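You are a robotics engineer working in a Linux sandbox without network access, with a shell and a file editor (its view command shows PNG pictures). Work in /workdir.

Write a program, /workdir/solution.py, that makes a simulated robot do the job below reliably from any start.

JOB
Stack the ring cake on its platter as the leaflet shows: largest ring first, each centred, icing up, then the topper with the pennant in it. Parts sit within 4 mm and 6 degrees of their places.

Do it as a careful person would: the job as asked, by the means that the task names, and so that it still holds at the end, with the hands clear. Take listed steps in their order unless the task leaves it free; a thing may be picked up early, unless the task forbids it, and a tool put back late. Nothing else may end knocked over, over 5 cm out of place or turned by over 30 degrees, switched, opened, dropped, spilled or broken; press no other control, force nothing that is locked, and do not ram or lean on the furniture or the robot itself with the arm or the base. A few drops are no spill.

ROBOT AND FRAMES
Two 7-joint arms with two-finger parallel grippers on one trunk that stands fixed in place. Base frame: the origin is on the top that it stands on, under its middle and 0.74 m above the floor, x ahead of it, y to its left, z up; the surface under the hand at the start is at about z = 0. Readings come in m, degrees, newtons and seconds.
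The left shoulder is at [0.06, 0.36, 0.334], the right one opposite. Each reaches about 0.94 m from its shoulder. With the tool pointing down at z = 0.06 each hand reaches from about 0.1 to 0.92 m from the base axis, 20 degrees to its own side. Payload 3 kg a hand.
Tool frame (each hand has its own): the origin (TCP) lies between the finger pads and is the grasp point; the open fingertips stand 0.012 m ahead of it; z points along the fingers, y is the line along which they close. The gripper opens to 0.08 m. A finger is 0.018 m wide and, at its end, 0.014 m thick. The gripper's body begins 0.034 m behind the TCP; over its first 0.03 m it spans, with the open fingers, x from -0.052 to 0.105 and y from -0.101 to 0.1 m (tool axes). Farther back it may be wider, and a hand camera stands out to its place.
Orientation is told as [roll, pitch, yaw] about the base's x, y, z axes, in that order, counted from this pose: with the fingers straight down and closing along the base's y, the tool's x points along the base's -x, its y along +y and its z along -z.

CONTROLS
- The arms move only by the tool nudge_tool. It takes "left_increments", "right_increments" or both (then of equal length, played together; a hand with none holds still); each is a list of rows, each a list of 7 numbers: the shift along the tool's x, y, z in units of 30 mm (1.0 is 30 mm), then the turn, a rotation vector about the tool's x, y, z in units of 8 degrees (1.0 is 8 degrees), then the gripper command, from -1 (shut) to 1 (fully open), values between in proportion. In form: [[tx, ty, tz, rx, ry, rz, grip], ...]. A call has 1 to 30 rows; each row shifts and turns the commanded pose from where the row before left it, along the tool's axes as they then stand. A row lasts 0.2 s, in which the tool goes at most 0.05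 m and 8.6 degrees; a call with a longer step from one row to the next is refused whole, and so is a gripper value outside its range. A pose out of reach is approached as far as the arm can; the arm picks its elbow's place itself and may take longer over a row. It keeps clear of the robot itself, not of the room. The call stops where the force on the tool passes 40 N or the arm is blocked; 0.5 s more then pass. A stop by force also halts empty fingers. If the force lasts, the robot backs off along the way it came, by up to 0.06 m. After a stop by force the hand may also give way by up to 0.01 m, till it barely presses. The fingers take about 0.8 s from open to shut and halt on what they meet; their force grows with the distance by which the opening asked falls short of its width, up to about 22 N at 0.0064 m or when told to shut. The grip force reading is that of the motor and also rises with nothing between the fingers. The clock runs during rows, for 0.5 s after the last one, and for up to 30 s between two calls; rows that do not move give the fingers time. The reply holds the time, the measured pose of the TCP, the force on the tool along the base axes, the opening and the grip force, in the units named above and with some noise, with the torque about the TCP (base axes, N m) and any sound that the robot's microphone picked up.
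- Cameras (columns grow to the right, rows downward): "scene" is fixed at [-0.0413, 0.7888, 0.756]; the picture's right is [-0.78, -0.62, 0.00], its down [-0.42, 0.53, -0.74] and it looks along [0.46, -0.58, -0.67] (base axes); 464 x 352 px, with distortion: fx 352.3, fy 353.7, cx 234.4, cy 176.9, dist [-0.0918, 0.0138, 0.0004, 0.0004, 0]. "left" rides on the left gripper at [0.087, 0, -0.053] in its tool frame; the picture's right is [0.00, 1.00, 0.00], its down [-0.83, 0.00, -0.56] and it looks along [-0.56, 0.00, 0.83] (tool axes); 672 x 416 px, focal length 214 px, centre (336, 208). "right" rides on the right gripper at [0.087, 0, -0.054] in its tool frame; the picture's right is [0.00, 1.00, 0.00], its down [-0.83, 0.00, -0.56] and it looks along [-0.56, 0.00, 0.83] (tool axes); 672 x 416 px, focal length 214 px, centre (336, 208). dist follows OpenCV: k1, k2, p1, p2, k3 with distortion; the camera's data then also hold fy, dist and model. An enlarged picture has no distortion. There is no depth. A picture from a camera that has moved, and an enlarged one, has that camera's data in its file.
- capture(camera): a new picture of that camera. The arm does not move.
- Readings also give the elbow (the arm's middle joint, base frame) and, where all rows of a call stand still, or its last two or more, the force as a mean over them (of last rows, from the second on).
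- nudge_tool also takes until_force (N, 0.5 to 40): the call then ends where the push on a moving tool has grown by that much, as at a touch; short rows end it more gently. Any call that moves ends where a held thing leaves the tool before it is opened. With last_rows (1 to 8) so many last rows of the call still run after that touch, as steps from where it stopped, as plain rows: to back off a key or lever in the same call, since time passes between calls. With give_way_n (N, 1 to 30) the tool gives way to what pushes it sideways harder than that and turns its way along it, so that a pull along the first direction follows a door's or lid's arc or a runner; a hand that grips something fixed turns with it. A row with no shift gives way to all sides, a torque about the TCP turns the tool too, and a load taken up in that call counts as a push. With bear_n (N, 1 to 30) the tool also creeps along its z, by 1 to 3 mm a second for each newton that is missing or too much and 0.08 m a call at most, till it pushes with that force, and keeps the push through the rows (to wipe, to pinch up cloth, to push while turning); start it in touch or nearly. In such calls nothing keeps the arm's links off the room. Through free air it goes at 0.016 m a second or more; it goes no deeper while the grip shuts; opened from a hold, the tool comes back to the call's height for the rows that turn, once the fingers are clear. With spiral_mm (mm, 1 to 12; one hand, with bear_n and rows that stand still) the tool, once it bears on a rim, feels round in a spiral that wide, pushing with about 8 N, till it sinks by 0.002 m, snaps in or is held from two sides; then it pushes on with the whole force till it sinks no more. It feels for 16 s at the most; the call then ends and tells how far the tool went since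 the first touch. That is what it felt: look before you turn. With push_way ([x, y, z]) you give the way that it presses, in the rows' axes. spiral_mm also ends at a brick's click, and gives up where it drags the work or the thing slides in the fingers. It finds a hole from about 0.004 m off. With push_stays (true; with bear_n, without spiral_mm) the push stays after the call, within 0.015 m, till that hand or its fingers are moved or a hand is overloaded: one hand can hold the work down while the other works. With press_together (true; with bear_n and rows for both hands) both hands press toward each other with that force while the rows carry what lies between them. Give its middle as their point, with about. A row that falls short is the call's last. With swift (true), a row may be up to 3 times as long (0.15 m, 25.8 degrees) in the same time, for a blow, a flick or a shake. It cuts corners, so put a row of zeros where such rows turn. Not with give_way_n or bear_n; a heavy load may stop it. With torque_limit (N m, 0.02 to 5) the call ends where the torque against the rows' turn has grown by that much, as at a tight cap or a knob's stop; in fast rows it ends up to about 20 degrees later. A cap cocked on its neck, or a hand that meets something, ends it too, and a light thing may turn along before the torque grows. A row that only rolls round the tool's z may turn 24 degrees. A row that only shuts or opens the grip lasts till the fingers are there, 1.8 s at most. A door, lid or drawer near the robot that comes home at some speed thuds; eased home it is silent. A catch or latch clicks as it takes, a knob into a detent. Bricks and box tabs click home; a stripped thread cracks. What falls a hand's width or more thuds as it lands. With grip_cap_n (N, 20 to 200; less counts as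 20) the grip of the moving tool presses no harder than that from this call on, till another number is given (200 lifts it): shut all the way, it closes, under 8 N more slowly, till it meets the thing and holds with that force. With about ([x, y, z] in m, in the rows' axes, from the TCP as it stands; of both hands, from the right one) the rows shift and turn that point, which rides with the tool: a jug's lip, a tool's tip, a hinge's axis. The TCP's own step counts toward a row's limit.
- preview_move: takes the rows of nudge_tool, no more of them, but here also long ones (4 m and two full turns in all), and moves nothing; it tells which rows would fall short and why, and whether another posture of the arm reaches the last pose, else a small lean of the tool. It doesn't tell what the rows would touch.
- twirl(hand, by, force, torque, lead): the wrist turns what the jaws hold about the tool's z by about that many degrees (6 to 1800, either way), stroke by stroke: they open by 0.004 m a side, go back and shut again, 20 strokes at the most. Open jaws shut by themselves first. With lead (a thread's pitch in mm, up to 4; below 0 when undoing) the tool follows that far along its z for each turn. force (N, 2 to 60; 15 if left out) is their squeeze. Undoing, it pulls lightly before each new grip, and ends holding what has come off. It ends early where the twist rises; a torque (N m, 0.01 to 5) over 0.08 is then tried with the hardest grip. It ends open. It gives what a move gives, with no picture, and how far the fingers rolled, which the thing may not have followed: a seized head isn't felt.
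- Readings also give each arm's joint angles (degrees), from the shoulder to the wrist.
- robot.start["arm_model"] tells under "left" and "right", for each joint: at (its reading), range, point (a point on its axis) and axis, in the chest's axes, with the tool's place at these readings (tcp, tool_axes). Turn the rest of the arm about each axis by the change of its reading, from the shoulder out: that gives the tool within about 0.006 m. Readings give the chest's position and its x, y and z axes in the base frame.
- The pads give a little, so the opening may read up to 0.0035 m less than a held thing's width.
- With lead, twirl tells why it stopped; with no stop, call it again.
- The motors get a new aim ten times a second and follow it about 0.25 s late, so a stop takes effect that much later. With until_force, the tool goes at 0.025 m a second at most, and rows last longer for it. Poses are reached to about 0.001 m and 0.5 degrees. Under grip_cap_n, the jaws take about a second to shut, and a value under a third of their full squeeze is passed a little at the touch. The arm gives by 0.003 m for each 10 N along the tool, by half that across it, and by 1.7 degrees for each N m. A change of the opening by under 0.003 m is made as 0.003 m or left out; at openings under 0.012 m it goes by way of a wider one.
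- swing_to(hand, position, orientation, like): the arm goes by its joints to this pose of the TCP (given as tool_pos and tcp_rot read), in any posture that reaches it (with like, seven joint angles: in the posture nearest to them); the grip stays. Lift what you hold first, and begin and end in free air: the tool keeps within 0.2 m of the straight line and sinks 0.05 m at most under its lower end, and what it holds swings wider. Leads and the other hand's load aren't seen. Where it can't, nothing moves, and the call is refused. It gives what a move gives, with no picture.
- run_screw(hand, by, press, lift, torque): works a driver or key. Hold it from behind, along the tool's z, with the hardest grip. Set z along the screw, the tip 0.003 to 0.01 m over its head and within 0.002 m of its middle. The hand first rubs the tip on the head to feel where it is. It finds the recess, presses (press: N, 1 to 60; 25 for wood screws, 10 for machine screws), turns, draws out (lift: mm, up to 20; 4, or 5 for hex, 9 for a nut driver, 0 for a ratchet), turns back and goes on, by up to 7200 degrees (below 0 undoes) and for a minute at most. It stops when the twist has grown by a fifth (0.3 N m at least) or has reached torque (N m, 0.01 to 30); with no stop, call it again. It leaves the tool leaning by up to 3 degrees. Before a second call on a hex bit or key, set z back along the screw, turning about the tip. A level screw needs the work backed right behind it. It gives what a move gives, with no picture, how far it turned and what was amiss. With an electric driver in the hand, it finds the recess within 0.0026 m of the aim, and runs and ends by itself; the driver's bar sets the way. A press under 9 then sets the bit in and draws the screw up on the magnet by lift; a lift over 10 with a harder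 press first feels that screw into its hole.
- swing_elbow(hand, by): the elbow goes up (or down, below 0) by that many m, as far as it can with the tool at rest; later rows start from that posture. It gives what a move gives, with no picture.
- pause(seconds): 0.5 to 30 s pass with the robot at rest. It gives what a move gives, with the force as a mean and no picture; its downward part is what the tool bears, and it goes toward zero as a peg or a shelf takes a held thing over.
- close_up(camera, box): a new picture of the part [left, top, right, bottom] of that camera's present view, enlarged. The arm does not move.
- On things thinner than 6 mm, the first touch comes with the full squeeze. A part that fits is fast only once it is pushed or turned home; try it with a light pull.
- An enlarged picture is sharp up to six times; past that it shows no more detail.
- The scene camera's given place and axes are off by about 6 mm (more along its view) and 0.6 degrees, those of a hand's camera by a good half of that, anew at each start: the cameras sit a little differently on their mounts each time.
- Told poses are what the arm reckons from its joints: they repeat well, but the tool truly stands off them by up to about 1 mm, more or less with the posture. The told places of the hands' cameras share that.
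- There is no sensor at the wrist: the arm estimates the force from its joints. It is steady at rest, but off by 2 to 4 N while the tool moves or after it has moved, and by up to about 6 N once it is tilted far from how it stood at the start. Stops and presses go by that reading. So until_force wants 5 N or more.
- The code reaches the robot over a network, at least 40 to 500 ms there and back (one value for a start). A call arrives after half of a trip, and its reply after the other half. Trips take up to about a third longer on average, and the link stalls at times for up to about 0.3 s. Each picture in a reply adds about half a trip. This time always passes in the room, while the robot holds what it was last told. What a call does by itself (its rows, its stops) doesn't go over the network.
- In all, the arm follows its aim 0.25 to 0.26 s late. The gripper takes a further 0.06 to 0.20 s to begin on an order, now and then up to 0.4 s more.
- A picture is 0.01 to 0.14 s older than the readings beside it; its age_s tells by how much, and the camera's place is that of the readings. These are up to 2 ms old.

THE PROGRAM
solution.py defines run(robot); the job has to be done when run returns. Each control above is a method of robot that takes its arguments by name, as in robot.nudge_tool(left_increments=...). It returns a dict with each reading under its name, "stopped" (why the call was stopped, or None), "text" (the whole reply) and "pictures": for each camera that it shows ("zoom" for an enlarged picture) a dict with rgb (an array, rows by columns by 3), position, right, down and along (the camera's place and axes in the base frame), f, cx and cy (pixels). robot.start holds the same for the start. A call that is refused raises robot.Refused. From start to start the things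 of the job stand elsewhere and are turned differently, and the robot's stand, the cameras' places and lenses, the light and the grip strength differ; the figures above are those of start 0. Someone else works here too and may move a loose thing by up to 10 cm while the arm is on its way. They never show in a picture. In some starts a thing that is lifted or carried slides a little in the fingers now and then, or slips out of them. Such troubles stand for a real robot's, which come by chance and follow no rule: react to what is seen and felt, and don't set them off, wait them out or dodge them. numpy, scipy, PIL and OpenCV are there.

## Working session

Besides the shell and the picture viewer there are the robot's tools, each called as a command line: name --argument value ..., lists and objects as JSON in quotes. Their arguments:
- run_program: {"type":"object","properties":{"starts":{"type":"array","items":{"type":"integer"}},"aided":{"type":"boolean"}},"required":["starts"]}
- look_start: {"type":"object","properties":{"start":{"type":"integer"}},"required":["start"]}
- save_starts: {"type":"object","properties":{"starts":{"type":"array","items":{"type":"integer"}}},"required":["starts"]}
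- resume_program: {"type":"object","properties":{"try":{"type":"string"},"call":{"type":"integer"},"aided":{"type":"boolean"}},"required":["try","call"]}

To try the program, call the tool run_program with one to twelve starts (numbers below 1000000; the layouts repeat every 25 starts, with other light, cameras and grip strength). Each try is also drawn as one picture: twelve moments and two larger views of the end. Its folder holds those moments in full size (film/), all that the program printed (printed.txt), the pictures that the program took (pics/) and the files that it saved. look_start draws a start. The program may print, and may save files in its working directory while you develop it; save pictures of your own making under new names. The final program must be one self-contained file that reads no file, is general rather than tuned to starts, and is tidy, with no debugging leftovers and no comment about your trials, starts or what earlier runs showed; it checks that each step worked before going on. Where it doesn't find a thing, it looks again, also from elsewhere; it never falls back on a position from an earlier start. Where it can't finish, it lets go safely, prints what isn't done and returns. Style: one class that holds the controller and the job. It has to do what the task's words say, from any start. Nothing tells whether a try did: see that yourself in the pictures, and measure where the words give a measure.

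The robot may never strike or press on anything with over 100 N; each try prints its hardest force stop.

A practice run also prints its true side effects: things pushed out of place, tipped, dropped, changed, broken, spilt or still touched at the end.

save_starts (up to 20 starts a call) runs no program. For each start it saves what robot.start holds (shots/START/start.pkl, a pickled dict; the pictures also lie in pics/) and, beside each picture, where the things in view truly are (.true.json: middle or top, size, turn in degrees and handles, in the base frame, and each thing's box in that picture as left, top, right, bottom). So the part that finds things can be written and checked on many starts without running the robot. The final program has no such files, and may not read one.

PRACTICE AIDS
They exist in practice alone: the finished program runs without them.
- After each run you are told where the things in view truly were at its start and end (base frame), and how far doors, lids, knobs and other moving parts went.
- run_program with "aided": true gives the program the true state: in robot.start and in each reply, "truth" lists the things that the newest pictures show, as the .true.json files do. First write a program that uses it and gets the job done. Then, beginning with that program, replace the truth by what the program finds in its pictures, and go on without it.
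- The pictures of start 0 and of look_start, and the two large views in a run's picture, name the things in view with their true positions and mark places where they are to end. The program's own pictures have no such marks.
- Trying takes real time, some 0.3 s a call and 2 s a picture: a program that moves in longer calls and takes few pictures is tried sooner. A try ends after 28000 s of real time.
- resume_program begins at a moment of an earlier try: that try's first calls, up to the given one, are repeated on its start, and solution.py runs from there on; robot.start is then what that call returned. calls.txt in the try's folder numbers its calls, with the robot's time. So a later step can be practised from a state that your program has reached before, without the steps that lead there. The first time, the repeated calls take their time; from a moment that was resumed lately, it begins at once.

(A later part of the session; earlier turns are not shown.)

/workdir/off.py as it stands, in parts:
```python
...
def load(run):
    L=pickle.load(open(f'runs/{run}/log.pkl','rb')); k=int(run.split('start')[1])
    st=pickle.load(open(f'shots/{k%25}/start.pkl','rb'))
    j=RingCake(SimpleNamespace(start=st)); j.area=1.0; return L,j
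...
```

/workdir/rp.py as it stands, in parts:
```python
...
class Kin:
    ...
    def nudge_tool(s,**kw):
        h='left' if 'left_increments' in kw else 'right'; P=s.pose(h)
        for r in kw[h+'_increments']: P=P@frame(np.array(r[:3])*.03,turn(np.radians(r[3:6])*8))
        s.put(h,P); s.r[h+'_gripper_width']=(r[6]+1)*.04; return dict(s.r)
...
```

View /workdir/runs/074_start262/film.png

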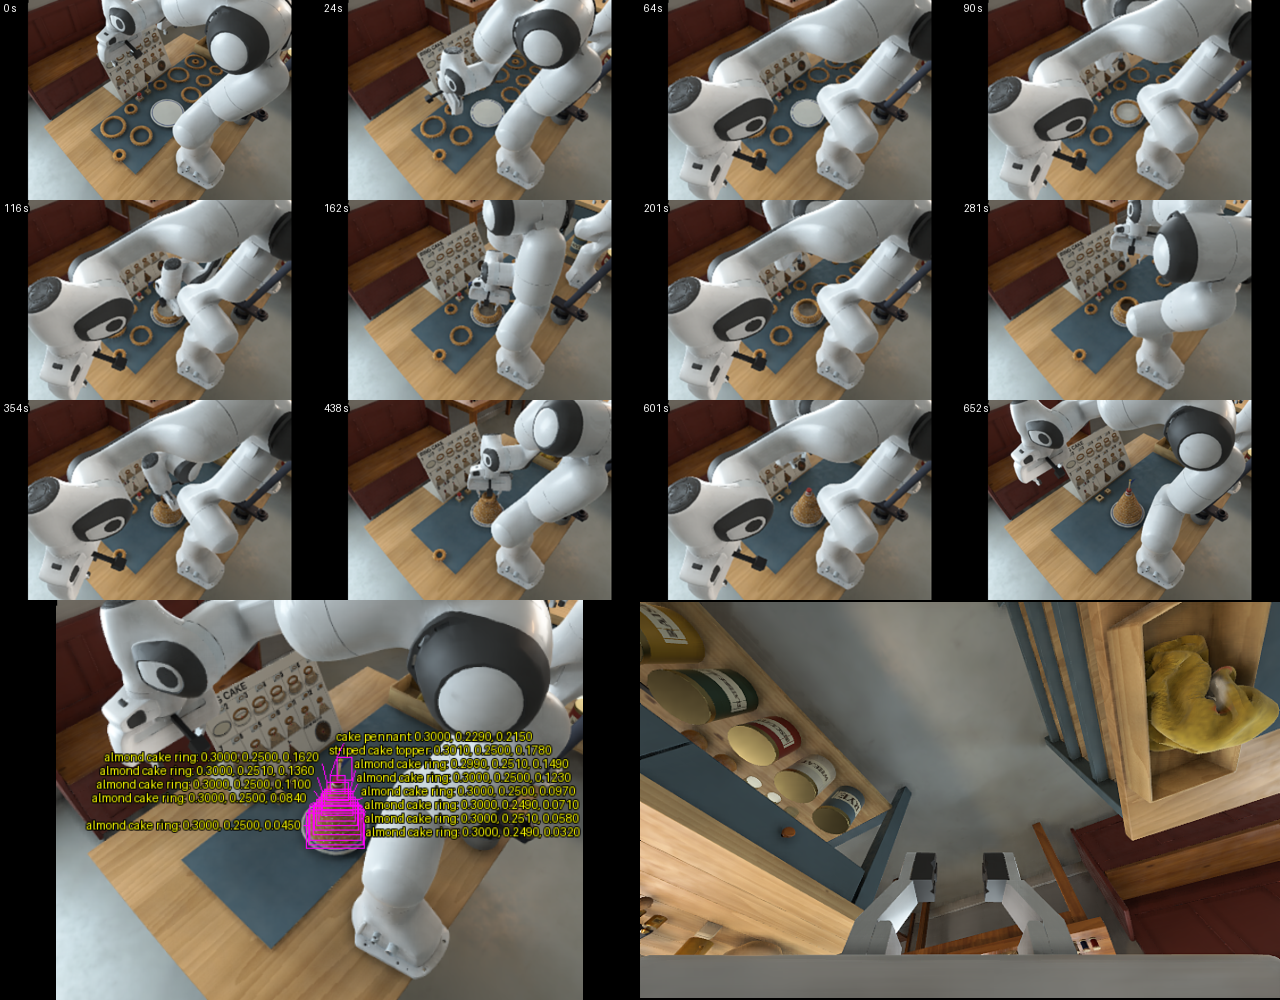

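```bash
cd /workdir && cat > t74.py <<'EOF'
import sys,os,cv2,numpy as np
rows=[]
for spec in sys.argv[1:]:
    run,n=spec.split(':'); d='runs/%s/pics/'%run; P=sorted(f for f in os.listdir(d) if f.endswith('.png')); k=[i for i,f in enumerate(P) if f.startswith(n+'_')][0]
    row=[]
    for f in P[k-3:k+2]:
        im=cv2.resize(cv2.imread(d+f),(336,208)); cv2.putText(im,run[-3:]+' '+f[:-4],(2,12),0,.45,(0,255,255)); row.append(im)
    rows.append(np.hstack(row))
cv2.imwrite('m1.png',np.vstack(rows))
EOF
python t74.py 074_start260:164 074_start262:162 074_start262:427 074_start269:371; python - <<'EOF'
import glob
for r in ('264','258'):
    C=[l.split() for l in open('/workdir/runs/074_start%s/calls.txt'%r)]; print(r,''.join({'nudge_tool':'n','swing_to':'s','capture':'c','close_up':'z','pause':'P'}[c[3]] for c in C))
EOF
```

```text
264 nsnsncnsnsncnsncnsncnsnsncnsncnsncncnnnnncncnnnnsncznsncznsncznsncncnnnnncncnnnnsncznsncznsnsncznsncncnnnncncnnnnsncznsncznsncznsnsncncnnnncncnnnnsncznsncznsnsncznsncncnnnncncnnnnsncznsncznsncznsnsncncnnnncncnnnnsncznsncznsncznsncncnnnncncnnnnsncznsncznsncznsncncnnnncncnnnnsncznsncznsncznsnsncncnnnnnncncnnnnsncznsncznsncznsncncnnnnncncnnnnsncznsncznsncznsnsncncnnnnncncnnnnsncznsnznznnnnznzcnnnnsncnsnznznnnnnsnsncnsnsncnsncnsncnnnsnsncnsnsnznznnnnncnzznzznzznnnzznsnnsnsn
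258 snsncnsnsncnsncnsncnsnsncnsncnsncncnnnnncncnnnnsncznsncznsncznsncncnnnnncncnnnnsncznsncznsnsncznsncncnnnncncnnnnsncznsncznsncznsnsncncnnnncncnnnnsncznsncznsnsncznsncncnnnncncnnnnsncznsncznsncznsnsncncnnnncncnnnnsncznsncznsncznsncncnnnncncnnnnsncznsncznsncznsncncnnnncncnnnnsncznsncznsncznsnsncncnnnnnncncnnnnsncznsncznsncznsncncnnnnncncnnnnsncznsncznsncznsnsncncnnnnnncncnnnnsncznsnznznnnnznzcnnnnsncnsnznznnnnncnzznzznnnzznsnnsnsn
```

View /workdir/m1.png

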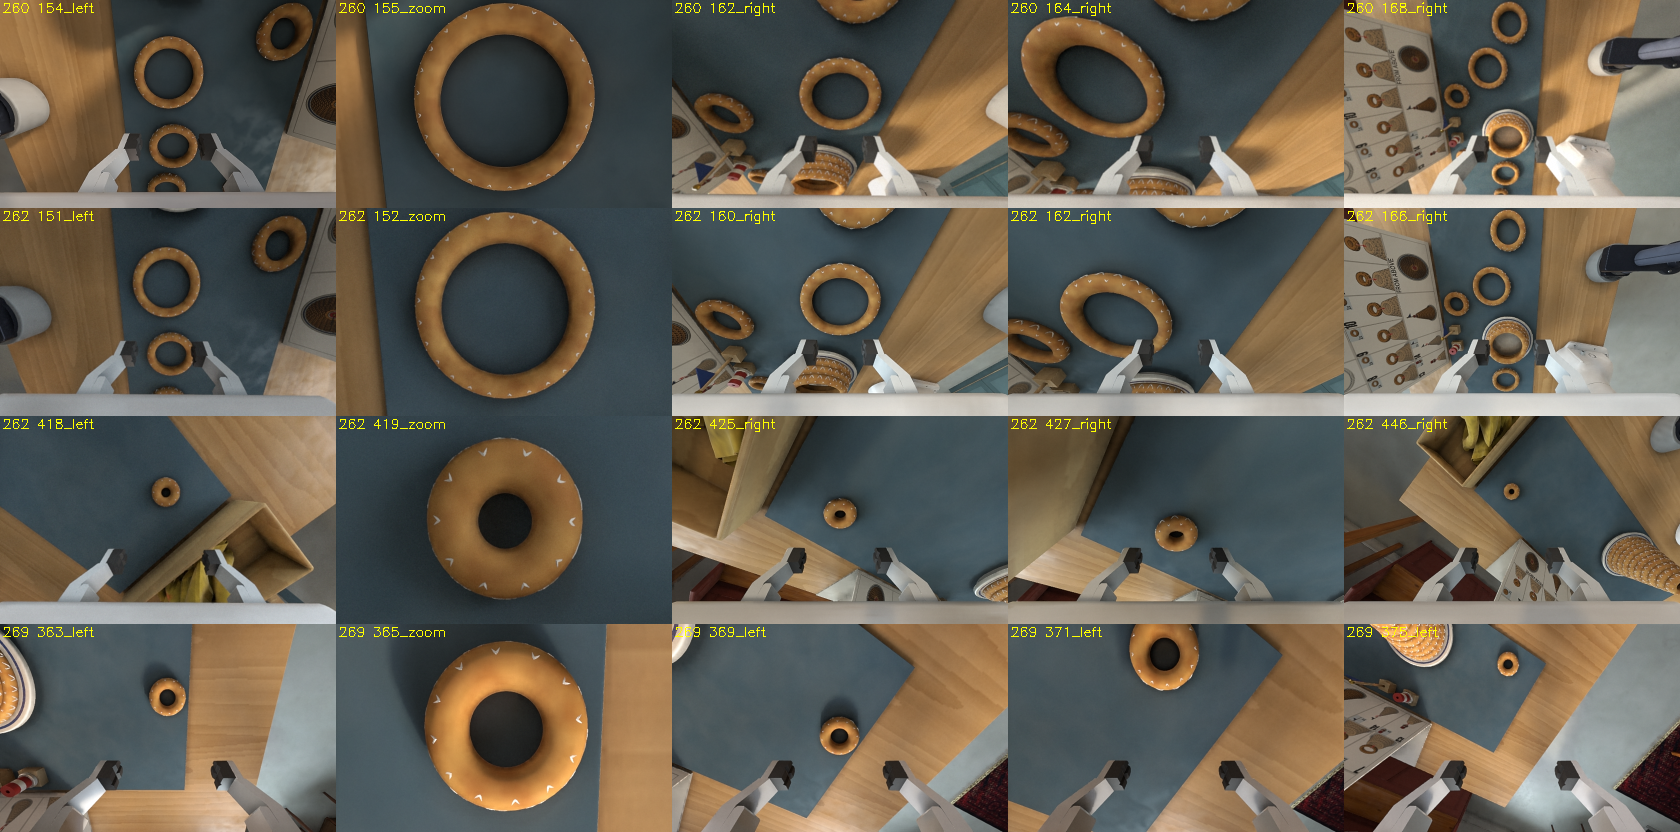

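```bash
cd /workdir && python - <<'EOF'
C=[l.rstrip() for l in open('/workdir/runs/074_start262/calls.txt')]
print('\n'.join(C[372:402]))
C=[l.rstrip() for l in open('/workdir/runs/074_start264/calls.txt')]
print('\n'.join(C[398:445]))
EOF
ls runs/074_start264/pics | grep png | tail -32 | tr '\n' ' '; cat runs/074_start264/printed.txt
```

```text
373 494.6 s nudge_tool
374 494.8 s capture
375 495.0 s close_up
376 497.1 s nudge_tool
377 502.1 s swing_to
378 503.0 s nudge_tool
379 506.0 s swing_to
380 507.9 s nudge_tool
381 508.1 s capture
382 509.4 s nudge_tool
383 509.5 s capture
384 510.5 s nudge_tool
385 512.9 s nudge_tool
386 514.4 s nudge_tool
387 516.0 s nudge_tool
388 516.9 s nudge_tool
389 518.5 s nudge_tool
390 520.0 s nudge_tool
391 521.6 s nudge_tool
392 522.2 s nudge_tool
393 523.2 s nudge_tool
394 524.2 s nudge_tool
395 525.3 s nudge_tool
396 526.5 s nudge_tool
397 527.9 s nudge_tool
398 529.8 s nudge_tool
399 531.3 s swing_to
400 532.4 s nudge_tool
401 532.5 s capture
402 533.7 s nudge_tool
399 636.9 s nudge_tool
400 637.2 s capture
401 639.1 s nudge_tool
402 642.4 s swing_to
403 644.3 s nudge_tool
404 644.6 s close_up
405 646.2 s nudge_tool
406 646.6 s close_up
407 647.8 s nudge_tool
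408 649.3 s nudge_tool
409 650.8 s nudge_tool
410 652.4 s nudge_tool
411 654.0 s nudge_tool
412 658.5 s swing_to
413 659.6 s nudge_tool
414 663.6 s swing_to
415 664.8 s nudge_tool
416 665.1 s capture
417 668.8 s nudge_tool
418 672.5 s swing_to
419 673.6 s nudge_tool
420 678.7 s swing_to
421 680.0 s nudge_tool
422 680.3 s capture
423 683.8 s nudge_tool
424 686.6 s swing_to
425 688.5 s nudge_tool
426 688.8 s capture
427 690.6 s nudge_tool
428 692.4 s swing_to
429 694.2 s nudge_tool
430 694.6 s capture
431 703.4 s nudge_tool
432 706.3 s nudge_tool
433 708.5 s nudge_tool
434 715.0 s swing_to
435 716.0 s nudge_tool
436 720.0 s swing_to
437 721.2 s nudge_tool
438 721.6 s capture
439 723.0 s nudge_tool
440 727.0 s swing_to
441 728.0 s nudge_tool
442 732.5 s swing_to
443 734.3 s nudge_tool
444 734.7 s close_up
445 736.3 s nudge_tool
398_left.png 399_zoom.png 405_right.png 408_right.png 414_right.png 416_right.png 423_right.png 424_zoom.png 429_zoom.png 431_zoom.png 436_zoom.png 438_zoom.png 439_right.png 446_right.png 451_zoom.png 453_zoom.png 463_left.png 470_right.png 474_right.png 478_right.png 488_left.png 494_zoom.png 496_zoom.png 502_right.png 505_zoom.png 506_zoom.png 508_zoom.png 509_zoom.png 511_zoom.png 512_zoom.png 516_zoom.png 517_zoom.png The cake is stacked, with topper and pennant.
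```

```bash
cd /workdir && cat > t75.py <<'EOF'
import sys,cv2,numpy as np
ims=[]
for f in sys.argv[1:]:
    run,n=f.split(':'); im=cv2.resize(cv2.imread('runs/%s/pics/%s.png'%(run,n)),(448,277)); cv2.putText(im,run[-3:]+' '+n,(2,12),0,.45,(0,255,255)); ims.append(im)
while len(ims)%3: ims.append(0*ims[0])
cv2.imwrite('m1.png',np.vstack([np.hstack(ims[i:i+3]) for i in range(0,len(ims),3)]))
EOF
python t75.py 074_start264:451_zoom 074_start264:453_zoom 074_start264:470_right 074_start264:494_zoom 074_start264:496_zoom 074_start264:517_zoom
cat > solution.py <<'EOF'
import numpy as np
def run(robot):
    s=robot.start; print({k:v for k,v in s.items() if k.startswith('right')})
    asked=hold=.045
    for _ in range(10):
        r=robot.nudge_tool(right_increments=[[0.]*6+[asked/.04-1]]*2); w,f=r['right_gripper_width'],r['right_gripper_force']; print(asked,w,f,r['stopped'],r['right_wrist_force'],r['time'])
        if abs(w-hold)<.0022 and f>.6 and not r['stopped']: asked=w
    print([t for t in r.get('truth',[]) if 'ring' in t['name'] and t['centre'][2]<.02])
EOF
```

```text
(no output)
```

resume_program --try "074_start262" --call 385

```text
start 262: the program ran to its end; ended at 525 s after 10 calls; force stops 0; side effects: cake ring is still touched; picture: runs/075_start262/film.png
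truly, at the start (base frame, m): almond cake ring middle [0.44, -0.205, 0.012], turned -90.0 degrees; almond cake ring middle [0.445, -0.025, 0.012], turned -90.0 degrees; almond cake ring middle [0.45, 0.495, 0.012], turned -90.0 degrees; almond cake ring middle [0.285, 0.055, 0.012], turned -90.0 degrees; almond cake ring middle [0.31, 0.435, 0.012], turned -90.0 degrees; almond cake ring middle [0.295, -0.09, 0.012], turned -90.0 degrees; almond cake ring middle [0.29, -0.225, 0.012], turned -90.0 degrees; almond cake ring middle [0.47, 0.12, 0.012], turned -90.0 degrees; almond cake ring middle [0.465, 0.36, 0.012], turned -90.0 degrees; almond cake ring middle [0.311, 0.574, 0.012], turned 35.0 degrees; almond cake ring middle [0.44, -0.205, 0.012], turned -90.0 degrees; striped cake topper middle [0.485, 0.275, 0.029], turned -90.0 degrees; cake pennant middle [0.485, 0.19, 0.046], turned -90.0 degrees; ring cake leaflet middle [0.63, 0.145, 0.133], turned -90.0 degrees; cake platter middle [0.3, 0.25, 0.015], turned -90.0 degrees; pastry board middle [0.36, 0.145, 0.013], turned -90.0 degrees
truly, at the end (base frame, m): almond cake ring middle [0.3, 0.249, 0.032], turned 10.0 degrees; almond cake ring middle [0.3, 0.25, 0.045], turned -65.0 degrees; almond cake ring middle [0.3, 0.251, 0.058], turned -140.0 degrees; almond cake ring middle [0.3, 0.249, 0.071], turned -65.0 degrees; almond cake ring middle [0.3, 0.25, 0.084], turned -140.0 degrees; almond cake ring middle [0.3, 0.25, 0.097], turned -65.0 degrees; almond cake ring middle [0.3, 0.25, 0.11], turned -80.0 degrees; almond cake ring middle [0.3, 0.25, 0.123], turned -65.0 degrees; almond cake ring middle [0.3, 0.251, 0.136], turned -110.0 degrees; almond cake ring middle [0.299, 0.251, 0.149],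 turned -35.0 degrees; almond cake ring middle [0.441, -0.206, 0.012], turned -95.0 degrees; striped cake topper middle [0.485, 0.275, 0.029], turned -90.0 degrees; cake pennant middle [0.485, 0.19, 0.046], turned -90.0 degrees; washing trug middle [0.36, -0.377, 0.035], turned -90.0 degrees; yellow t-shirt middle [0.356, -0.375, 0.045], its own corners (two of the hem, then the upper outer ends) [[0.354, -0.438, 0.007], [0.351, -0.386, 0.006], [0.452, -0.319, 0.006], [0.273, -0.424, 0.006]], the middle of its top edge [0.38, -0.322, 0.021], 16% lying open; pastry board middle [0.36, 0.145, 0.013], turned -90.0 degrees
{'right_tool_pos': [0.4401, -0.2058, 0.0185], 'right_tcp_rot': [-0.1, 0.2, 40.2], 'right_wrist_force': [-0.2, 0.2, 1.7], 'right_torque': [0.19, -0.21, 0.11], 'right_gripper_width': 0.0682, 'right_gripper_force': 0.1, 'right_joint angles': [15.7, 22.0, 3.8, 150.9, -12.2, 7.5, -8.8], 'right_elbow': [0.246, -0.302, 0.5961], "right joints allow a turn about the tool's z of": [180.0, -240.0]}
0.045 0.0458 1.5 None [-0.3, 0.0, 1.6] 514.3
0.0458 0.0478 1.4 None [-0.1, 0.3, 1.6] 516.0
0.0458 0.0401 9.0 stopped in row 2 (right hand): the held thing left the tool; the commanded pose is now the measured one [-0.3, 0.2, 1.7] 516.9
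0.0458 0.0409 12.4 None [-0.3, 0.2, 1.4] 518.5
0.0458 0.047 3.1 None [-0.1, 0.4, 1.5] 520.0
0.047 0.0478 1.6 None [-0.2, 0.0, 1.5] 521.6
0.047 0.0472 1.3 stopped in row 1 (right hand): the held thing left the tool; the commanded pose is now the measured one [-0.2, 0.1, 1.8] 522.2
0.047 0.0479 3.2 None [-0.1, 0.3, 1.8] 523.2
0.047 0.0479 3.2 None [0.0, 0.0, 1.6] 524.2
0.047 0.0478 3.4 None [0.0, 0.1, 1.7] 525.3
[]
```

```bash
cd /workdir && cp job.py solution.py && cmp solution.py job_v11.py
```

```text
(no output)
```

View /workdir/m1.png

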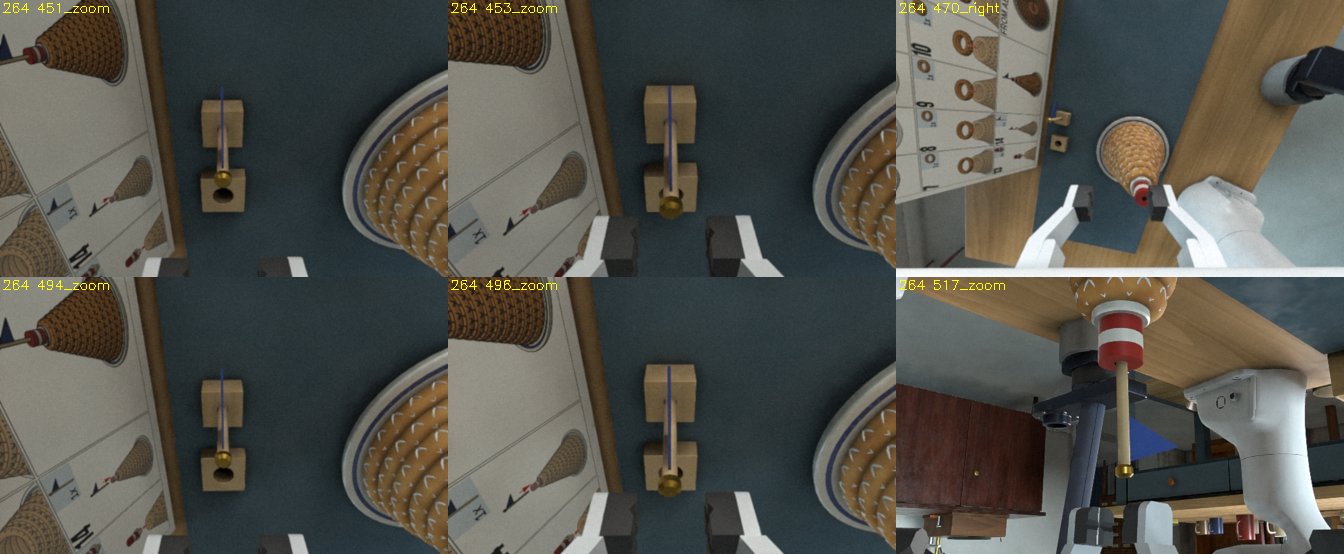

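```bash
cd /workdir && cat > t76.py <<'EOF'
import pickle,glob,sys,os
for f in sorted(sum([glob.glob('runs/%s_*/log.pkl'%r) for r in sys.argv[1:]],[])):
    try: L=pickle.load(open(f,'rb'))
    except Exception as e: continue
    cur=None; seq=[]
    for e in L+[dict(held=None,m='')]:
        if e['held']!=cur:
            if cur in (50,60,70): print(f[5:17],cur,' '.join(seq))
            cur=e['held']; seq=[]; z0=None
        if cur in (50,60,70) and e['m'] in('nudge_tool','pause'):
            l=e['last']; h=min(('left','right'),key=lambda h:abs(l[h+'_gripper_width']-cur/1000+.004)+ (l[h+'_tool_pos'][2]>.3))
            z=l[h+'_tool_pos'][2]; z0=z0 or z
            seq.append(('^' if abs(z-z0)>.005 else '')+'%.1f/%.1f%s'%(l[h+'_gripper_width']*1000-cur,l[h+'_gripper_force'],'!' if e['r'].get('stopped') else ''))
EOF
python t76.py 072 073 | cut -c1-170; ls runs | awk -F_ '{print $1}' | uniq -c | tail -22 | tr '\n' ' '; ls runs/*/log.pkl | awk -F'[/_]' '{print $2}' | uniq -c | tr '\n' ' '
```

```text
072_start246 70 -4.8/2.0! -4.8/1.4 -4.8/1.4 ^-5.2/1.6 ^-5.2/0.5 ^-5.2/0.9 ^10.0/0.1 ^10.0/0.2
072_start246 60 -4.4/1.9 -4.4/1.8 ^-4.8/2.2 ^-4.4/1.7 ^-4.8/1.4 ^18.4/0.0 ^18.4/0.0
072_start246 50 -4.8/2.4 -4.8/2.1 ^-4.8/1.3 ^-4.8/1.6 ^-4.8/1.4 ^18.4/0.1 ^18.4/0.1
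072_start249 70 -4.7/1.5 -4.7/1.4 ^-4.7/1.3 ^-4.7/1.2 ^-4.7/1.2 ^10.0/0.0 ^10.0/0.2
072_start249 60 -4.3/1.9 -4.5/1.2 ^-4.5/1.8 ^-4.5/1.1 ^-4.5/1.5 ^17.4/0.0 ^17.4/0.0
072_start249 50 -4.6/2.2 -4.7/1.5 ^-4.7/1.8 ^-4.7/1.3 ^-4.7/1.0 ^18.3/0.0 ^18.3/0.0
072_start250 70 -5.0/1.6! -5.0/1.2 -4.8/2.2! -5.0/1.1 -4.6/3.0 ^-5.0/0.8 ^-5.0/1.0 ^-5.0/1.5 ^10.0/0.0 ^10.0/0.1
072_start250 60 -4.7/1.4 -4.7/1.9 ^-4.7/0.7 ^-4.7/0.9 ^-4.7/1.2 ^18.3/0.1 ^18.3/0.1
072_start250 50 -4.8/1.6 -4.8/1.5 ^-4.8/1.4 ^-4.8/1.5 ^-4.8/1.1 ^18.2/0.0 ^18.2/0.1
072_start251 70 -4.7/2.1! -5.0/1.7 -4.7/2.8 ^-4.7/3.0 ^-5.0/2.2! ^-5.0/2.0 ^-5.0/1.0 ^10.0/0.1 ^10.0/0.1
072_start251 60 -4.5/1.5 -4.5/1.3 ^-4.5/1.4 ^-4.5/1.7 ^-4.5/1.6 ^18.5/0.1 ^18.5/0.0
072_start251 50 -4.5/1.6 -4.8/2.0 ^-4.8/1.8 ^-4.8/1.0 ^-4.5/2.1 ^18.5/0.0 ^18.5/0.0
072_start253 70 -5.0/1.0! -5.0/1.5 -5.0/1.8 ^-5.0/1.2 ^-5.0/0.7 ^-5.0/1.6 ^10.0/0.0 ^10.0/0.1
072_start253 60 -4.6/1.8 -4.6/1.1 ^-4.6/1.7 ^-4.6/1.3 ^-4.6/1.6 ^18.3/0.1 ^18.3/0.1
072_start253 50 -4.6/2.7 -4.6/2.3 ^-4.6/2.1 ^-4.6/1.0 ^-4.6/2.0 ^18.4/0.0 ^18.4/0.1
072_start254 70 -4.5/2.9! -4.7/2.4 -5.0/1.5 ^-5.0/1.4 ^-5.0/1.2 ^-5.0/1.1 ^9.9/0.1 ^9.9/0.0
072_start254 60 -7.0/2.7! -4.3/2.6 -5.0/1.1 ^-4.8/1.5 ^-4.8/1.1 ^-4.8/1.1 ^18.0/0.1 ^18.0/0.1
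072_start254 50 -12.1/11.0! -4.6/2.6 -4.4/4.1 ^-4.2/3.6 ^-4.4/3.4 ^-4.4/3.5 ^17.7/0.2 ^17.7/0.1
072_start256 70 -6.8/2.7! -5.6/2.3 -5.9/1.8 ^-5.9/2.1 ^-5.9/1.5 ^-5.9/1.9 ^10.0/0.0 ^10.0/0.0
072_start256 60 -6.6/3.7! -10.1/13.5 -4.6/0.0 -4.6/0.1 -4.0/3.4 -5.2/2.5 -5.2/1.7 -5.2/1.9 ^-5.2/1.3 ^-5.2/1.8 ^-5.2/1.5 ^17.7/0.1 ^17.7/0.1
072_start256 50 -6.5/3.0! -6.5/2.5 -6.5/2.7 -6.5/2.8 ^-6.5/2.0 ^-6.5/2.3 ^-6.5/2.9 ^18.4/0.1 ^18.4/0.1
072_start257 70 -4.2/1.9 -4.2/1.4 -4.5/1.5 ^-4.2/1.9 ^-4.5/1.2 ^-4.5/1.1 ^10.0/0.0 ^10.0/0.0
072_start257 60 -4.7/1.8 -5.0/1.7! -5.0/1.9 -5.0/1.9 ^-5.0/1.5 ^-5.0/1.4 ^-5.0/1.9 ^18.0/0.0 ^18.0/0.0
072_start257 50 -4.0/3.0 -4.0/2.2 -4.0/2.1 ^-4.5/1.8 ^-4.5/1.9 ^-4.5/1.3 ^17.5/0.1 ^17.5/0.1
073_start246 70 -4.8/1.1 -5.2/1.7! -5.2/1.5 -5.2/1.1 ^-5.2/1.3 ^-5.2/1.9 ^-5.2/1.5 ^10.0/0.0 ^10.0/0.0
073_start246 60 -4.4/2.1 -4.4/2.2 ^-4.8/1.2 ^-4.8/1.7 ^-4.4/1.8 ^18.4/0.0 ^18.4/0.1
073_start246 50 -4.8/2.0 -4.8/2.1 ^-4.8/1.9 ^-4.8/1.8 ^-4.8/1.9 ^18.0/0.1 ^18.0/0.1
073_start247 70 -4.7/2.1 -4.7/1.8 ^-4.7/1.2 ^-4.7/1.0 ^-4.7/1.4 ^10.1/0.1 ^10.1/0.0
073_start247 60 -4.6/1.7 -4.6/1.8 ^-4.6/1.6 ^-4.6/2.1 ^-4.6/1.3 ^18.5/0.1 ^18.5/0.1
073_start247 50 -4.5/2.3 -4.5/1.8 ^-4.5/1.9 ^-4.5/2.5 ^-4.5/2.2 ^18.4/0.0 ^18.4/0.1
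073_start248 70 -7.7/3.9! -3.6/6.5 -4.7/1.2 -4.7/1.4 -4.7/1.3 ^-4.7/1.1 ^-4.7/1.3 ^-4.7/1.0 ^10.0/0.2 ^10.0/0.0
073_start248 60 -4.6/1.5 -4.6/1.8 ^-4.6/2.0 ^-4.6/1.4 ^-4.6/1.5 ^18.3/0.0 ^18.3/0.1
073_start248 50 -5.1/0.8! -5.1/1.5 -5.1/1.6 ^-5.1/1.5 ^-5.1/1.4 ^-5.1/1.6 ^17.9/0.1 ^17.9/0.1
073_start249 70 -4.7/1.4 -4.7/1.4 ^-4.9/0.6! ^-4.9/1.4 ^-4.9/1.3 ^-4.9/1.1 ^10.0/0.0 ^10.0/0.1
073_start249 60 -4.3/1.3 -4.5/1.3 ^-4.5/1.1 ^-4.5/1.8 ^-4.5/1.5 ^18.6/0.1 ^18.6/0.2
073_start249 50 -4.6/2.3 -4.6/1.5 ^-4.6/2.0 ^-4.6/1.7 ^-4.6/1.6 ^18.5/0.1 ^18.5/0.1
073_start251 70 -4.7/2.6 -4.5/2.7 ^-5.0/1.0! ^-5.0/1.2 ^-5.0/1.7 ^-5.0/0.8 ^10.0/0.1 ^10.0/0.1
073_start251 60 -4.5/1.8 -4.5/1.5 ^-4.5/1.5 ^-4.5/1.2 ^-4.5/1.5 ^18.5/0.0 ^18.5/0.1
073_start251 50 -4.5/2.7! -4.8/2.2 -4.5/2.0 ^-4.8/1.7 ^-4.8/1.4 ^-4.8/1.6 ^18.3/0.0 ^18.3/0.1
073_start252 70 -4.7/1.0 -4.7/1.0 ^-4.7/1.9 ^-4.7/2.0 ^-4.7/1.4 ^9.9/0.1 ^9.9/0.0
073_start252 60 -4.6/1.7 -4.6/1.9 ^-4.6/1.9 ^-4.6/1.4 ^-4.6/1.6 ^18.5/0.0 ^18.5/0.0
073_start252 50 -4.8/2.3 -4.8/2.4 ^-4.8/2.1 ^-4.8/2.3 ^-4.8/1.9 ^18.2/0.0 ^18.2/0.1
073_start255 70 -4.5/2.2 -4.5/2.3 ^-4.7/1.7 ^-4.7/1.6 ^-4.6/2.8 ^10.0/0.1 ^10.0/0.2
073_start255 60 -4.6/1.0 -4.6/1.2 ^-4.6/1.3 ^-4.6/1.4 ^-4.6/0.9 ^18.4/0.0 ^18.4/0.1
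073_start255 50 -4.9/1.6 -4.9/2.1! -4.9/1.4 -4.9/2.1 ^-4.9/1.7 ^-5.0/1.7 ^-4.9/1.0 ^18.2/0.0 ^18.2/0.0
073_start257 70 -4.2/1.3 -4.2/1.7 -4.5/1.6 ^-4.0/2.3 ^-4.2/1.3 ^-4.5/2.1 ^9.5/0.1 ^9.5/0.0
073_start257 60 -4.5/1.6 -4.7/1.3 ^-4.7/0.9 ^-4.7/1.9 ^-4.7/1.3 ^18.3/0.0 ^18.3/0.0
073_start257 50 -4.5/1.8 -4.5/1.9 ^-4.5/2.3 ^-4.5/2.2 ^-4.5/1.9 ^18.5/0.0 ^18.5/0.1
      3 054       3 055       3 056       4 057      12 058      12 059       2 060       1 061       1 062       1 063       1 064       1 065       1 066       1 067       1 068      12 069       1 070       1 071       8 072       8 073      12 074       1 075      10 009       8 011       3 012       2 013       1 031       1 033       1 034       1 035       1 038       4 057       2 060       1 061       1 062       1 063       1 064       1 065       1 070       1 071       8 072       8 073 
```

```bash
cd /workdir && cat > solution.py <<'EOF'
import numpy as np
def run(robot):
    def go(ws,n=1):
        r=robot.nudge_tool(right_increments=[[0.]*6+[(50+w)/40-1] for w in ws for _ in range(n)])
        return '%.1f/%.1f%s'%(r['right_gripper_width']*1000-50,r['right_gripper_force'],'!' if r['stopped'] else '')
    S={'A':[[-5,-5]],'B':[[3,3],[-5,-5]],'C':[[1.5,1.5],[-1.7,-1.7],[-5,-5]],'D':[[15,12,9,6,3,-1,-5,-5]],'E':[[-1.5,-1.5],[-5,-5]]}
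    for name,calls in S.items():
        for k in range(6):
            print(name,go([18,18]),'|',*[go(c) for c in calls],'|',go([-5,-5]),go([-5,-5]))
    go([18,18]); robot.nudge_tool(right_increments=[[0,0,-.5,0,0,0,.7]]*4)
EOF
```

```text
(no output)
```

resume_program --try "074_start262" --call 385

```text
start 262: the program ran to its end; ended at 693 s after 146 calls; force stops 0; side effects: none; picture: runs/076_start262/film.png
truly, at the start (base frame, m): almond cake ring middle [0.44, -0.205, 0.012], turned -90.0 degrees; almond cake ring middle [0.445, -0.025, 0.012], turned -90.0 degrees; almond cake ring middle [0.45, 0.495, 0.012], turned -90.0 degrees; almond cake ring middle [0.285, 0.055, 0.012], turned -90.0 degrees; almond cake ring middle [0.31, 0.435, 0.012], turned -90.0 degrees; almond cake ring middle [0.295, -0.09, 0.012], turned -90.0 degrees; almond cake ring middle [0.29, -0.225, 0.012], turned -90.0 degrees; almond cake ring middle [0.47, 0.12, 0.012], turned -90.0 degrees; almond cake ring middle [0.465, 0.36, 0.012], turned -90.0 degrees; almond cake ring middle [0.311, 0.574, 0.012], turned 35.0 degrees; almond cake ring middle [0.44, -0.205, 0.012], turned -90.0 degrees; striped cake topper middle [0.485, 0.275, 0.029], turned -90.0 degrees; cake pennant middle [0.485, 0.19, 0.046], turned -90.0 degrees; ring cake leaflet middle [0.63, 0.145, 0.133], turned -90.0 degrees; cake platter middle [0.3, 0.25, 0.015], turned -90.0 degrees; pastry board middle [0.36, 0.145, 0.013], turned -90.0 degrees
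truly, at the end (base frame, m): almond cake ring middle [0.3, 0.249, 0.032], turned 10.0 degrees; almond cake ring middle [0.3, 0.25, 0.045], turned -65.0 degrees; almond cake ring middle [0.3, 0.251, 0.058], turned -140.0 degrees; almond cake ring middle [0.3, 0.249, 0.071], turned -65.0 degrees; almond cake ring middle [0.3, 0.25, 0.084], turned -140.0 degrees; almond cake ring middle [0.3, 0.25, 0.097], turned -65.0 degrees; almond cake ring middle [0.3, 0.25, 0.11], turned -80.0 degrees; almond cake ring middle [0.3, 0.25, 0.123], turned -65.0 degrees; almond cake ring middle [0.3, 0.251, 0.136], turned -110.0 degrees; almond cake ring middle [0.299, 0.251, 0.149], turned -35.0 degrees; almond cake ring middle [0.439, -0.207, 0.012], turned -95.0 degrees; striped cake topper middle [0.485, 0.275, 0.029], turned -90.0 degrees; cake pennant middle [0.485, 0.189, 0.046], turned -89.0 degrees; yellow t-shirt middle [0.356, -0.375, 0.045], its own corners (two of the hem, then the upper outer ends) [[0.354, -0.438, 0.007], [0.351, -0.386, 0.006], [0.452, -0.319, 0.006], [0.273, -0.424, 0.006]], the middle of its top edge [0.38, -0.322, 0.021], 16% lying open; washing trug middle [0.36, -0.377, 0.035], turned -90.0 degrees; pastry board middle [0.36, 0.145, 0.013], turned -90.0 degrees
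A 18.2/0.0 | -4.2/1.2 | -4.4/1.9! -4.6/2.5
A 18.4/0.0 | -4.2/2.3 | -4.3/1.6 -4.3/1.8
A 17.7/0.1 | -4.5/2.4 | -4.6/1.8 -4.6/1.1
A 18.3/0.0 | -4.2/2.8! | -4.5/1.2 -4.5/1.1
A 18.4/0.1 | -4.2/1.5 | -4.2/2.2 -4.3/1.1
A 18.0/0.0 | -4.4/1.4 | -4.2/1.8 -4.4/1.4
B 17.4/0.0 | 2.6/0.1 -4.8/1.6 | -4.5/2.3 -4.3/3.4
B 17.7/0.1 | 2.7/0.0 -4.4/2.4 | -3.7/3.5 -3.8/3.9
B 18.2/0.1 | 3.0/0.1 -3.8/2.9 | -3.8/2.3 -3.7/3.3
B 18.3/0.1 | 3.3/0.1 -3.3/3.4 | -3.3/3.2 -3.3/3.0
B 17.7/0.1 | 2.7/0.1 -4.2/2.9 | -3.6/3.9 -3.7/4.5
B 17.9/0.0 | 2.9/0.0 -3.6/3.7 | -3.9/2.8 -3.4/4.6
C 18.2/0.1 | 1.2/0.1 -1.8/0.4 -4.4/3.6 | -4.2/3.7 -4.5/3.2
C 18.0/0.1 | 1.0/0.0 -1.8/0.8 -4.4/3.1 | -4.2/3.8 -4.2/4.4
C 18.0/0.1 | 2.0/0.2 -1.8/0.7 -4.4/2.7 | -3.9/4.8 -3.8/4.6
C 17.6/0.1 | 1.6/0.1 -1.4/0.1 -4.2/3.3 | -3.4/4.9 -4.0/3.8
C 18.4/0.1 | 1.4/0.0 -1.6/0.2 -4.2/3.0 | -4.0/3.4 -3.7/4.5
C 18.2/0.0 | 1.2/0.2 -1.8/0.4 -4.2/3.4 | -3.9/4.7 -4.2/4.0
D 18.3/0.0 | -2.8/4.9 | -2.8/4.8 -2.8/4.6
D 18.2/0.1 | -3.4/3.9 | -3.4/3.3 -3.4/3.2
D 17.6/0.0 | -4.2/3.5 | -3.4/5.1 -3.8/4.2
D 17.6/0.1 | -3.8/3.8 | -3.6/4.9 -3.9/3.7
D 18.4/0.0 | -2.8/5.4 | -3.1/3.7 -4.2/2.9
D 18.4/0.1 | -3.1/3.9 | -2.7/4.4 -3.0/4.3
E 18.3/0.1 | -1.8/0.0 -3.4/4.6 | -3.8/4.0 -3.4/4.7
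E 18.4/0.0 | -1.6/0.1 -3.2/4.8 | -3.7/4.2 -3.4/4.6
E 18.2/0.1 | -1.8/0.0 -4.2/3.5 | -4.2/3.6 -4.0/3.6
E 18.2/0.1 | -1.8/0.1 -4.2/3.7 | -4.3/3.7 -4.3/3.7
E 17.7/0.1 | -1.3/0.1 -3.4/4.0 | -3.4/5.3 -3.3/4.9
E 17.7/0.1 | -1.3/0.0 -3.4/4.9 | -3.8/3.8 -3.9/3.6
```

```bash
cd /workdir && cp job.py solution.py
```

```text
(no output)
```

```bash
cd /workdir && for f in job_v*.py; do echo "== $f"; awk '/def pinch/,/def take_hold/' $f | grep -v '^\s*$' | md5sum; done; ls job_v*; for d in runs/*; do if [ -f $d/solution.py ] && [ $(wc -l < $d/solution.py) -lt 80 ] && [ $(wc -l < $d/solution.py) -gt 4 ]; then echo $d $(wc -l < $d/solution.py) $(grep -c -i "gripper_force" $d/solution.py); fi; done | awk '{split($1,a,"_"); if (a[1]!=p) print; p=a[1]}'
```

```text
== job_v1.py
d41d8cd98f00b204e9800998ecf8427e  -
== job_v10.py
5e5400d1c381222f2e773389173e63d7  -
== job_v10a.py
5e5400d1c381222f2e773389173e63d7  -
== job_v10b.py
5e5400d1c381222f2e773389173e63d7  -
== job_v11.py
5e5400d1c381222f2e773389173e63d7  -
== job_v11a.py
5e5400d1c381222f2e773389173e63d7  -
== job_v11b.py
5e5400d1c381222f2e773389173e63d7  -
== job_v2.py
d41d8cd98f00b204e9800998ecf8427e  -
== job_v3.py
d41d8cd98f00b204e9800998ecf8427e  -
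== job_v4.py
d41d8cd98f00b204e9800998ecf8427e  -
== job_v5.py
d41d8cd98f00b204e9800998ecf8427e  -
== job_v6.py
d41d8cd98f00b204e9800998ecf8427e  -
== job_v7.py
d41d8cd98f00b204e9800998ecf8427e  -
== job_v8.py
d41d8cd98f00b204e9800998ecf8427e  -
== job_v9.py
5e5400d1c381222f2e773389173e63d7  -
== job_v9_backup.py
5e5400d1c381222f2e773389173e63d7  -
job_v1.py
job_v10.py
job_v10a.py
job_v10b.py
job_v11.py
job_v11a.py
job_v11b.py
job_v2.py
job_v3.py
job_v4.py
job_v5.py
job_v6.py
job_v7.py
job_v8.py
job_v9.py
job_v9_backup.py
runs/003_start0 40 0
runs/004_start0 31 0
runs/005_start0 25 0
runs/007_start0 25 1
runs/008_start0 44 2
runs/010_start0 25 1
runs/011_start0 36 1
runs/012_start0 31 1
runs/013_start1 30 1
runs/014_start0 18 0
runs/018_start12 9 1
runs/019_start12 13 1
runs/020_start9 10 1
runs/042_start17 16 1
runs/046_start32 12 0
runs/061_start236 5 0
runs/062_start234 5 0
runs/064_start236 5 0
runs/065_start234 5 0
runs/075_start262 8 1
runs/076_start262 10 1
```

```bash
cd /workdir && for d in 018_start12 019_start12 020_start9 042_start17; do echo "=== $d"; cat runs/$d/solution.py | cut -c1-260; head -c 2500 runs/$d/printed.txt; done
```

```text
=== 018_start12
import sys; sys.path.insert(0,'/workdir')
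import numpy as np
def show(r,tag):
    T={int(round(max(t['size'])*100)*10):t for t in r.get('truth',[]) if t['name'].endswith('ring')}
    print(tag,r['time'],r['left_tool_pos'],r['left_gripper_width'],r['left_gripper_force'],r['left_wrist_force'],r.get('heard'),[(k,T[k]['centre'],T[k]['size'],T[k]['tilt']) for k in (60,70) if k in T])
def run(robot):
    show(robot.start,'start')
    for w in (.055,.0581,.0612,.0643,.0674,.078):
        show(robot.nudge_tool(left_increments=[[0.]*6+[w/.04-1]]*2),w)
start 351.1 [0.3014, 0.2484, 0.1586] 0.056 2.6 [-1.5, -0.1, 2.9] None [(60, [0.3, 0.25, 0.148], [0.06, 0.06, 0.013], 0), (70, [0.3, 0.249, 0.135], [0.07, 0.07, 0.013], 0)]
0.055 352.1 [0.3016, 0.2484, 0.1587] 0.0551 0.0 [-0.9, -2.1, -0.1] thud [(60, [0.068, 0.221, 0.007], [0.06, 0.06, 0.013], 0), (70, [0.7, 0.598, 0.007], [0.07, 0.07, 0.013], 2)]
0.0581 353.1 [0.3015, 0.2484, 0.1587] 0.058 0.1 [-0.8, -2.1, -0.3] None [(60, [0.068, 0.221, 0.007], [0.06, 0.06, 0.013], 0), (70, [0.703, 0.596, 0.007], [0.07, 0.07, 0.013], 0)]
0.0612 354.0 [0.3015, 0.2484, 0.1587] 0.0609 0.0 [-0.9, -2.0, 0.0] None [(60, [0.068, 0.221, 0.007], [0.06, 0.06, 0.013], 0), (70, [0.703, 0.596, 0.007], [0.07, 0.07, 0.013], 0)]
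0.0643 355.0 [0.3015, 0.2484, 0.1586] 0.0641 0.0 [-0.9, -2.0, -0.1] None [(60, [0.068, 0.221, 0.007], [0.06, 0.06, 0.013], 0), (70, [0.703, 0.596, 0.007], [0.07, 0.07, 0.013], 0)]
0.0674 356.0 [0.3015, 0.2484, 0.1586] 0.067 0.2 [-1.2, -1.9, -0.2] None [(60, [0.068, 0.221, 0.007], [0.06, 0.06, 0.013], 0), (70, [0.703, 0.596, 0.007], [0.07, 0.07, 0.013], 0)]
0.078 357.2 [0.3015, 0.2484, 0.1585] 0.078 0.1 [-0.9, -2.2, -0.4] None [(60, [0.068, 0.221, 0.007], [0.06, 0.06, 0.013], 0), (70, [0.703, 0.596, 0.007], [0.07, 0.07, 0.013], 0)]
=== 019_start12
import sys; sys.path.insert(0,'/workdir')
import numpy as np
def show(r,tag):
    T={int(round(max(t['size'])*100)*10):t for t in r.get('truth',[]) if t['name'].endswith('ring')}
    print(tag,r['time'],r['left_tool_pos'],r['left_gripper_width'],r['left_gripper_force'],r['left_wrist_force'],r.get('heard'),[(k,T[k]['centre'],T[k]['tilt']) for k in (60,70) if k in T])
    return r.get('heard')
def run(robot):
    show(robot.start,'start'); g=.055/.04-1; p=np.radians(18)
    for i in range(3): show(robot.nudge_tool(left_increments=[[0.]*6+[g]]*2),'still')
    d=.001/.03
    for i in range(6):
        if show(robot.nudge_tool(left_increments=[[d*np.sin(p)*-1,0,d*np.cos(p),0,0,0,g],[0.]*6+[g]]),i): break
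    for i in range(2): show(robot.nudge_tool(left_increments=[[0.]*6+[g]]*2),'still')
start 349.7 [0.3015, 0.2485, 0.1628] 0.0563 2.8 [-1.4, -1.0, 1.4] None [(60, [0.3, 0.25, 0.152], 1), (70, [0.3, 0.249, 0.136], 0)]
still 350.7 [0.3014, 0.2485, 0.1629] 0.0563 2.4 [-1.3, -0.8, 1.3] None [(60, [0.3, 0.25, 0.152], 1), (70, [0.3, 0.249, 0.136], 0)]
still 351.7 [0.3014, 0.2485, 0.1629] 0.0563 2.5 [-1.3, -0.9, 1.5] None [(60, [0.3, 0.25, 0.152], 1), (70, [0.3, 0.249, 0.136], 0)]
still 352.7 [0.3014, 0.2485, 0.1629] 0.0563 3.1 [-1.4, -1.0, 1.3] None [(60, [0.3, 0.25, 0.152], 1), (70, [0.3, 0.249, 0.136], 0)]
0 353.7 [0.3014, 0.2486, 0.1617] 0.0563 2.9 [-0.8, -0.9, 1.2] None [(60, [0.3, 0.25, 0.15], 1), (70, [0.3, 0.249, 0.136], 0)]
1 354.6 [0.3013, 0.2486, 0.1607] 0.0563 2.2 [-0.7, -0.9, 1.5] None [(60, [0.3, 0.25, 0.149], 1), (70, [0.3, 0.249, 0.136], 0)]
2 355.6 [0.3013, 0.2483, 0.1596] 0.056 2.0 [-0.8, -0.9, 1.6] None [(60, [0.3, 0.25, 0.149], 0), (70, [0.3, 0.249, 0.136], 0)]
3 356.6 [0.3014, 0.2485, 0.1591] 0.0563 2.9 [-0.8, -0.9, 3.4] None [(60, [0.3, 0.25, 0.148], 0), (70, [0.3, 0.249, 0.135], 0)]
4 357.6 [0.3014, 0.2483, 0.1581] 0.0563 2.2 [-1.0, -1.0, 3.4] None [(60, [0.3, 0.25, 0.148], 0), (70, [0.3, 0.249, 0.135], 0)]
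5 358.6 [0.3015, 0.2483, 0.1572] 0.0563 2.5 [-1.2, -1.3, 3.9] None [(60, [0.3, 0.25, 0.148], 0), (70, [0.3, 0.249, 0.135], 0)]
still 359.6 [0.3015, 0.2483, 0.1572] 0.0565 3.6 [-1.2, -1.3, 3.2] None [(60, [0.3, 0.25, 0.148], 0), (70, [0.3, 0.249, 0.135], 0)]
still 360.6 [0.3015, 0.2483, 0.1572] 0.0565 3.3 [-1.0, -1.3, 3.0] None [(60, [0.3, 0.25, 0.148], 0), (70, [0.3, 0.249, 0.135], 0)]
=== 020_start9
import sys; sys.path.insert(0,'/workdir')
import numpy as np
def show(r,tag):
    T={int(round(max(t['size'])*100)*10):t for t in r.get('truth',[]) if t['name'].endswith('ring')}
    print(tag,r['time'],r['left_gripper_width'],r['left_gripper_force'],r['left_wrist_force'],r.get('heard'),[(k,T[k]['centre'],T[k]['tilt']) for k in (60,70) if k in T])
    return r.get('heard')
def run(robot):
    show(robot.start,'start')
    for w in (.055,.055,.0581,.0612,.0643,.078):
        show(robot.nudge_tool(left_increments=[[0.]*6+[w/.04-1]]*2),w)
start 346.4 0.0552 1.3 [0.2, 0.7, -1.2] None [(60, [0.301, 0.198, 0.15], 1), (70, [0.3, 0.199, 0.136], 0)]
0.055 347.4 0.0552 1.0 [0.6, 0.5, -1.2] None [(60, [0.301, 0.198, 0.15], 1), (70, [0.3, 0.199, 0.136], 0)]
0.055 348.4 0.0552 1.5 [0.4, 0.6, -1.4] None [(60, [0.301, 0.198, 0.15], 1), (70, [0.3, 0.199, 0.136], 0)]
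0.0581 349.3 0.0584 0.2 [0.4, 0.7, -0.9] None [(60, [0.301, 0.198, 0.149], 0), (70, [0.3, 0.199, 0.136], 0)]
0.0612 350.3 0.0616 0.0 [0.4, 0.6, -1.4] None [(60, [0.301, 0.198, 0.149], 0), (70, [0.3, 0.199, 0.136], 0)]
0.0643 351.2 0.0644 0.2 [0.5, 0.2, -1.1] None [(60, [0.301, 0.198, 0.149], 0), (70, [0.3, 0.199, 0.136], 0)]
0.078 352.4 0.0784 0.0 [0.4, 0.4, -1.0] None [(60, [0.301, 0.198, 0.149], 0), (70, [0.3, 0.199, 0.136], 0)]
=== 042_start17
def run(robot):
    def go(rows):
        r=robot.nudge_tool(left_increments=rows); return r
    def g(w): return [0.]*6+[w/.04-1]
    def show(tag,r): print(tag,r['time'],r['left_gripper_width'],r['left_gripper_force'],str(r['stopped'])[:40])
    for rep in range(2):
        for w in (.072,.068,.065,.0615,):
            show(w,go([g(w)]*2)); show('  p',robot.pause(seconds=.5))
        show('open',go([g(.08)]*2))
    for rep in range(3):
        show('direct',go([g(.063)]*2)); show('  p',robot.pause(seconds=.5)); go([g(.08)]*2)
    for rep in range(3):
        go([g(.072)]*2); show('staged',go([g(.063)]*2)); show('  p',robot.pause(seconds=.5)); go([g(.08)]*2)
    for rep in range(3):
        show('ramp',go([g(w) for w in (.076,.072,.069,.066,.063,.063)])); show('  p',robot.pause(seconds=.5)); go([g(.08)]*2)
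    go([[0,0,-1,0,0,0,1]]*3)
0.072 370.9 0.0722 0.0 None
  p 372.1 0.0722 0.1 None
0.068 373.5 0.0671 1.2 stopped in row 2 (left hand): the held t
  p 374.7 0.0675 1.3 None
0.065 376.0 0.0593 8.4 stopped in row 2 (left hand): the held t
  p 377.2 0.0655 1.5 None
0.0615 378.5 0.0566 9.3 stopped in row 2 (left hand): the held t
  p 379.7 0.0581 13.4 None
open 381.1 0.0796 0.1 None
0.072 382.4 0.0714 0.0 None
  p 383.7 0.0714 0.1 None
0.068 384.9 0.0679 1.2 None
  p 386.1 0.0679 0.9 None
0.065 387.4 0.0636 2.2 stopped in row 2 (left hand): the held t
  p 388.7 0.0632 1.0 None
0.0615 390.0 0.0566 9.4 stopped in row 2 (left hand): the held t
  p 391.3 0.0608 18.1 None
open 392.6 0.08 0.0 None
direct 394.3 0.0573 8.9 stopped in row 2 (left hand): the held t
  p 395.5 0.0608 15.3 None
direct 398.4 0.0636 1.8 None
  p 399.7 0.0632 1.5 None
direct 402.5 0.0577 8.8 stopped in row 2 (left hand): the held t
  p 403.8 0.0585 10.1 None
staged 407.9 0.0577 9.3 stopped in row 2 (left hand): the held t
  p 409.2 0.0632 2.7 None
staged 413.3 0.0612 3.9 stopped in row 2 (left hand): the held t
  p 414.6 0.0628 6.0 None
staged 418.8 0.0616 3.5 stopped in row 2 (left hand): the held t
  p 420.0 0.0612 2.3 None
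ramp 423.4 0.0616 3.5 stopped in row 6 (left hand): the held t
  p 424.6 0.0651 8.5 None
ramp 428.2 0.0577 8.5 stopped in row 6 (left hand): the held t
  p 429.4 0.0601 13.2 None
ramp 432.8 0.0616 3.1 stopped in row 6 (left hand): the held t
  p 434.0 0.0644 6.2 None
```

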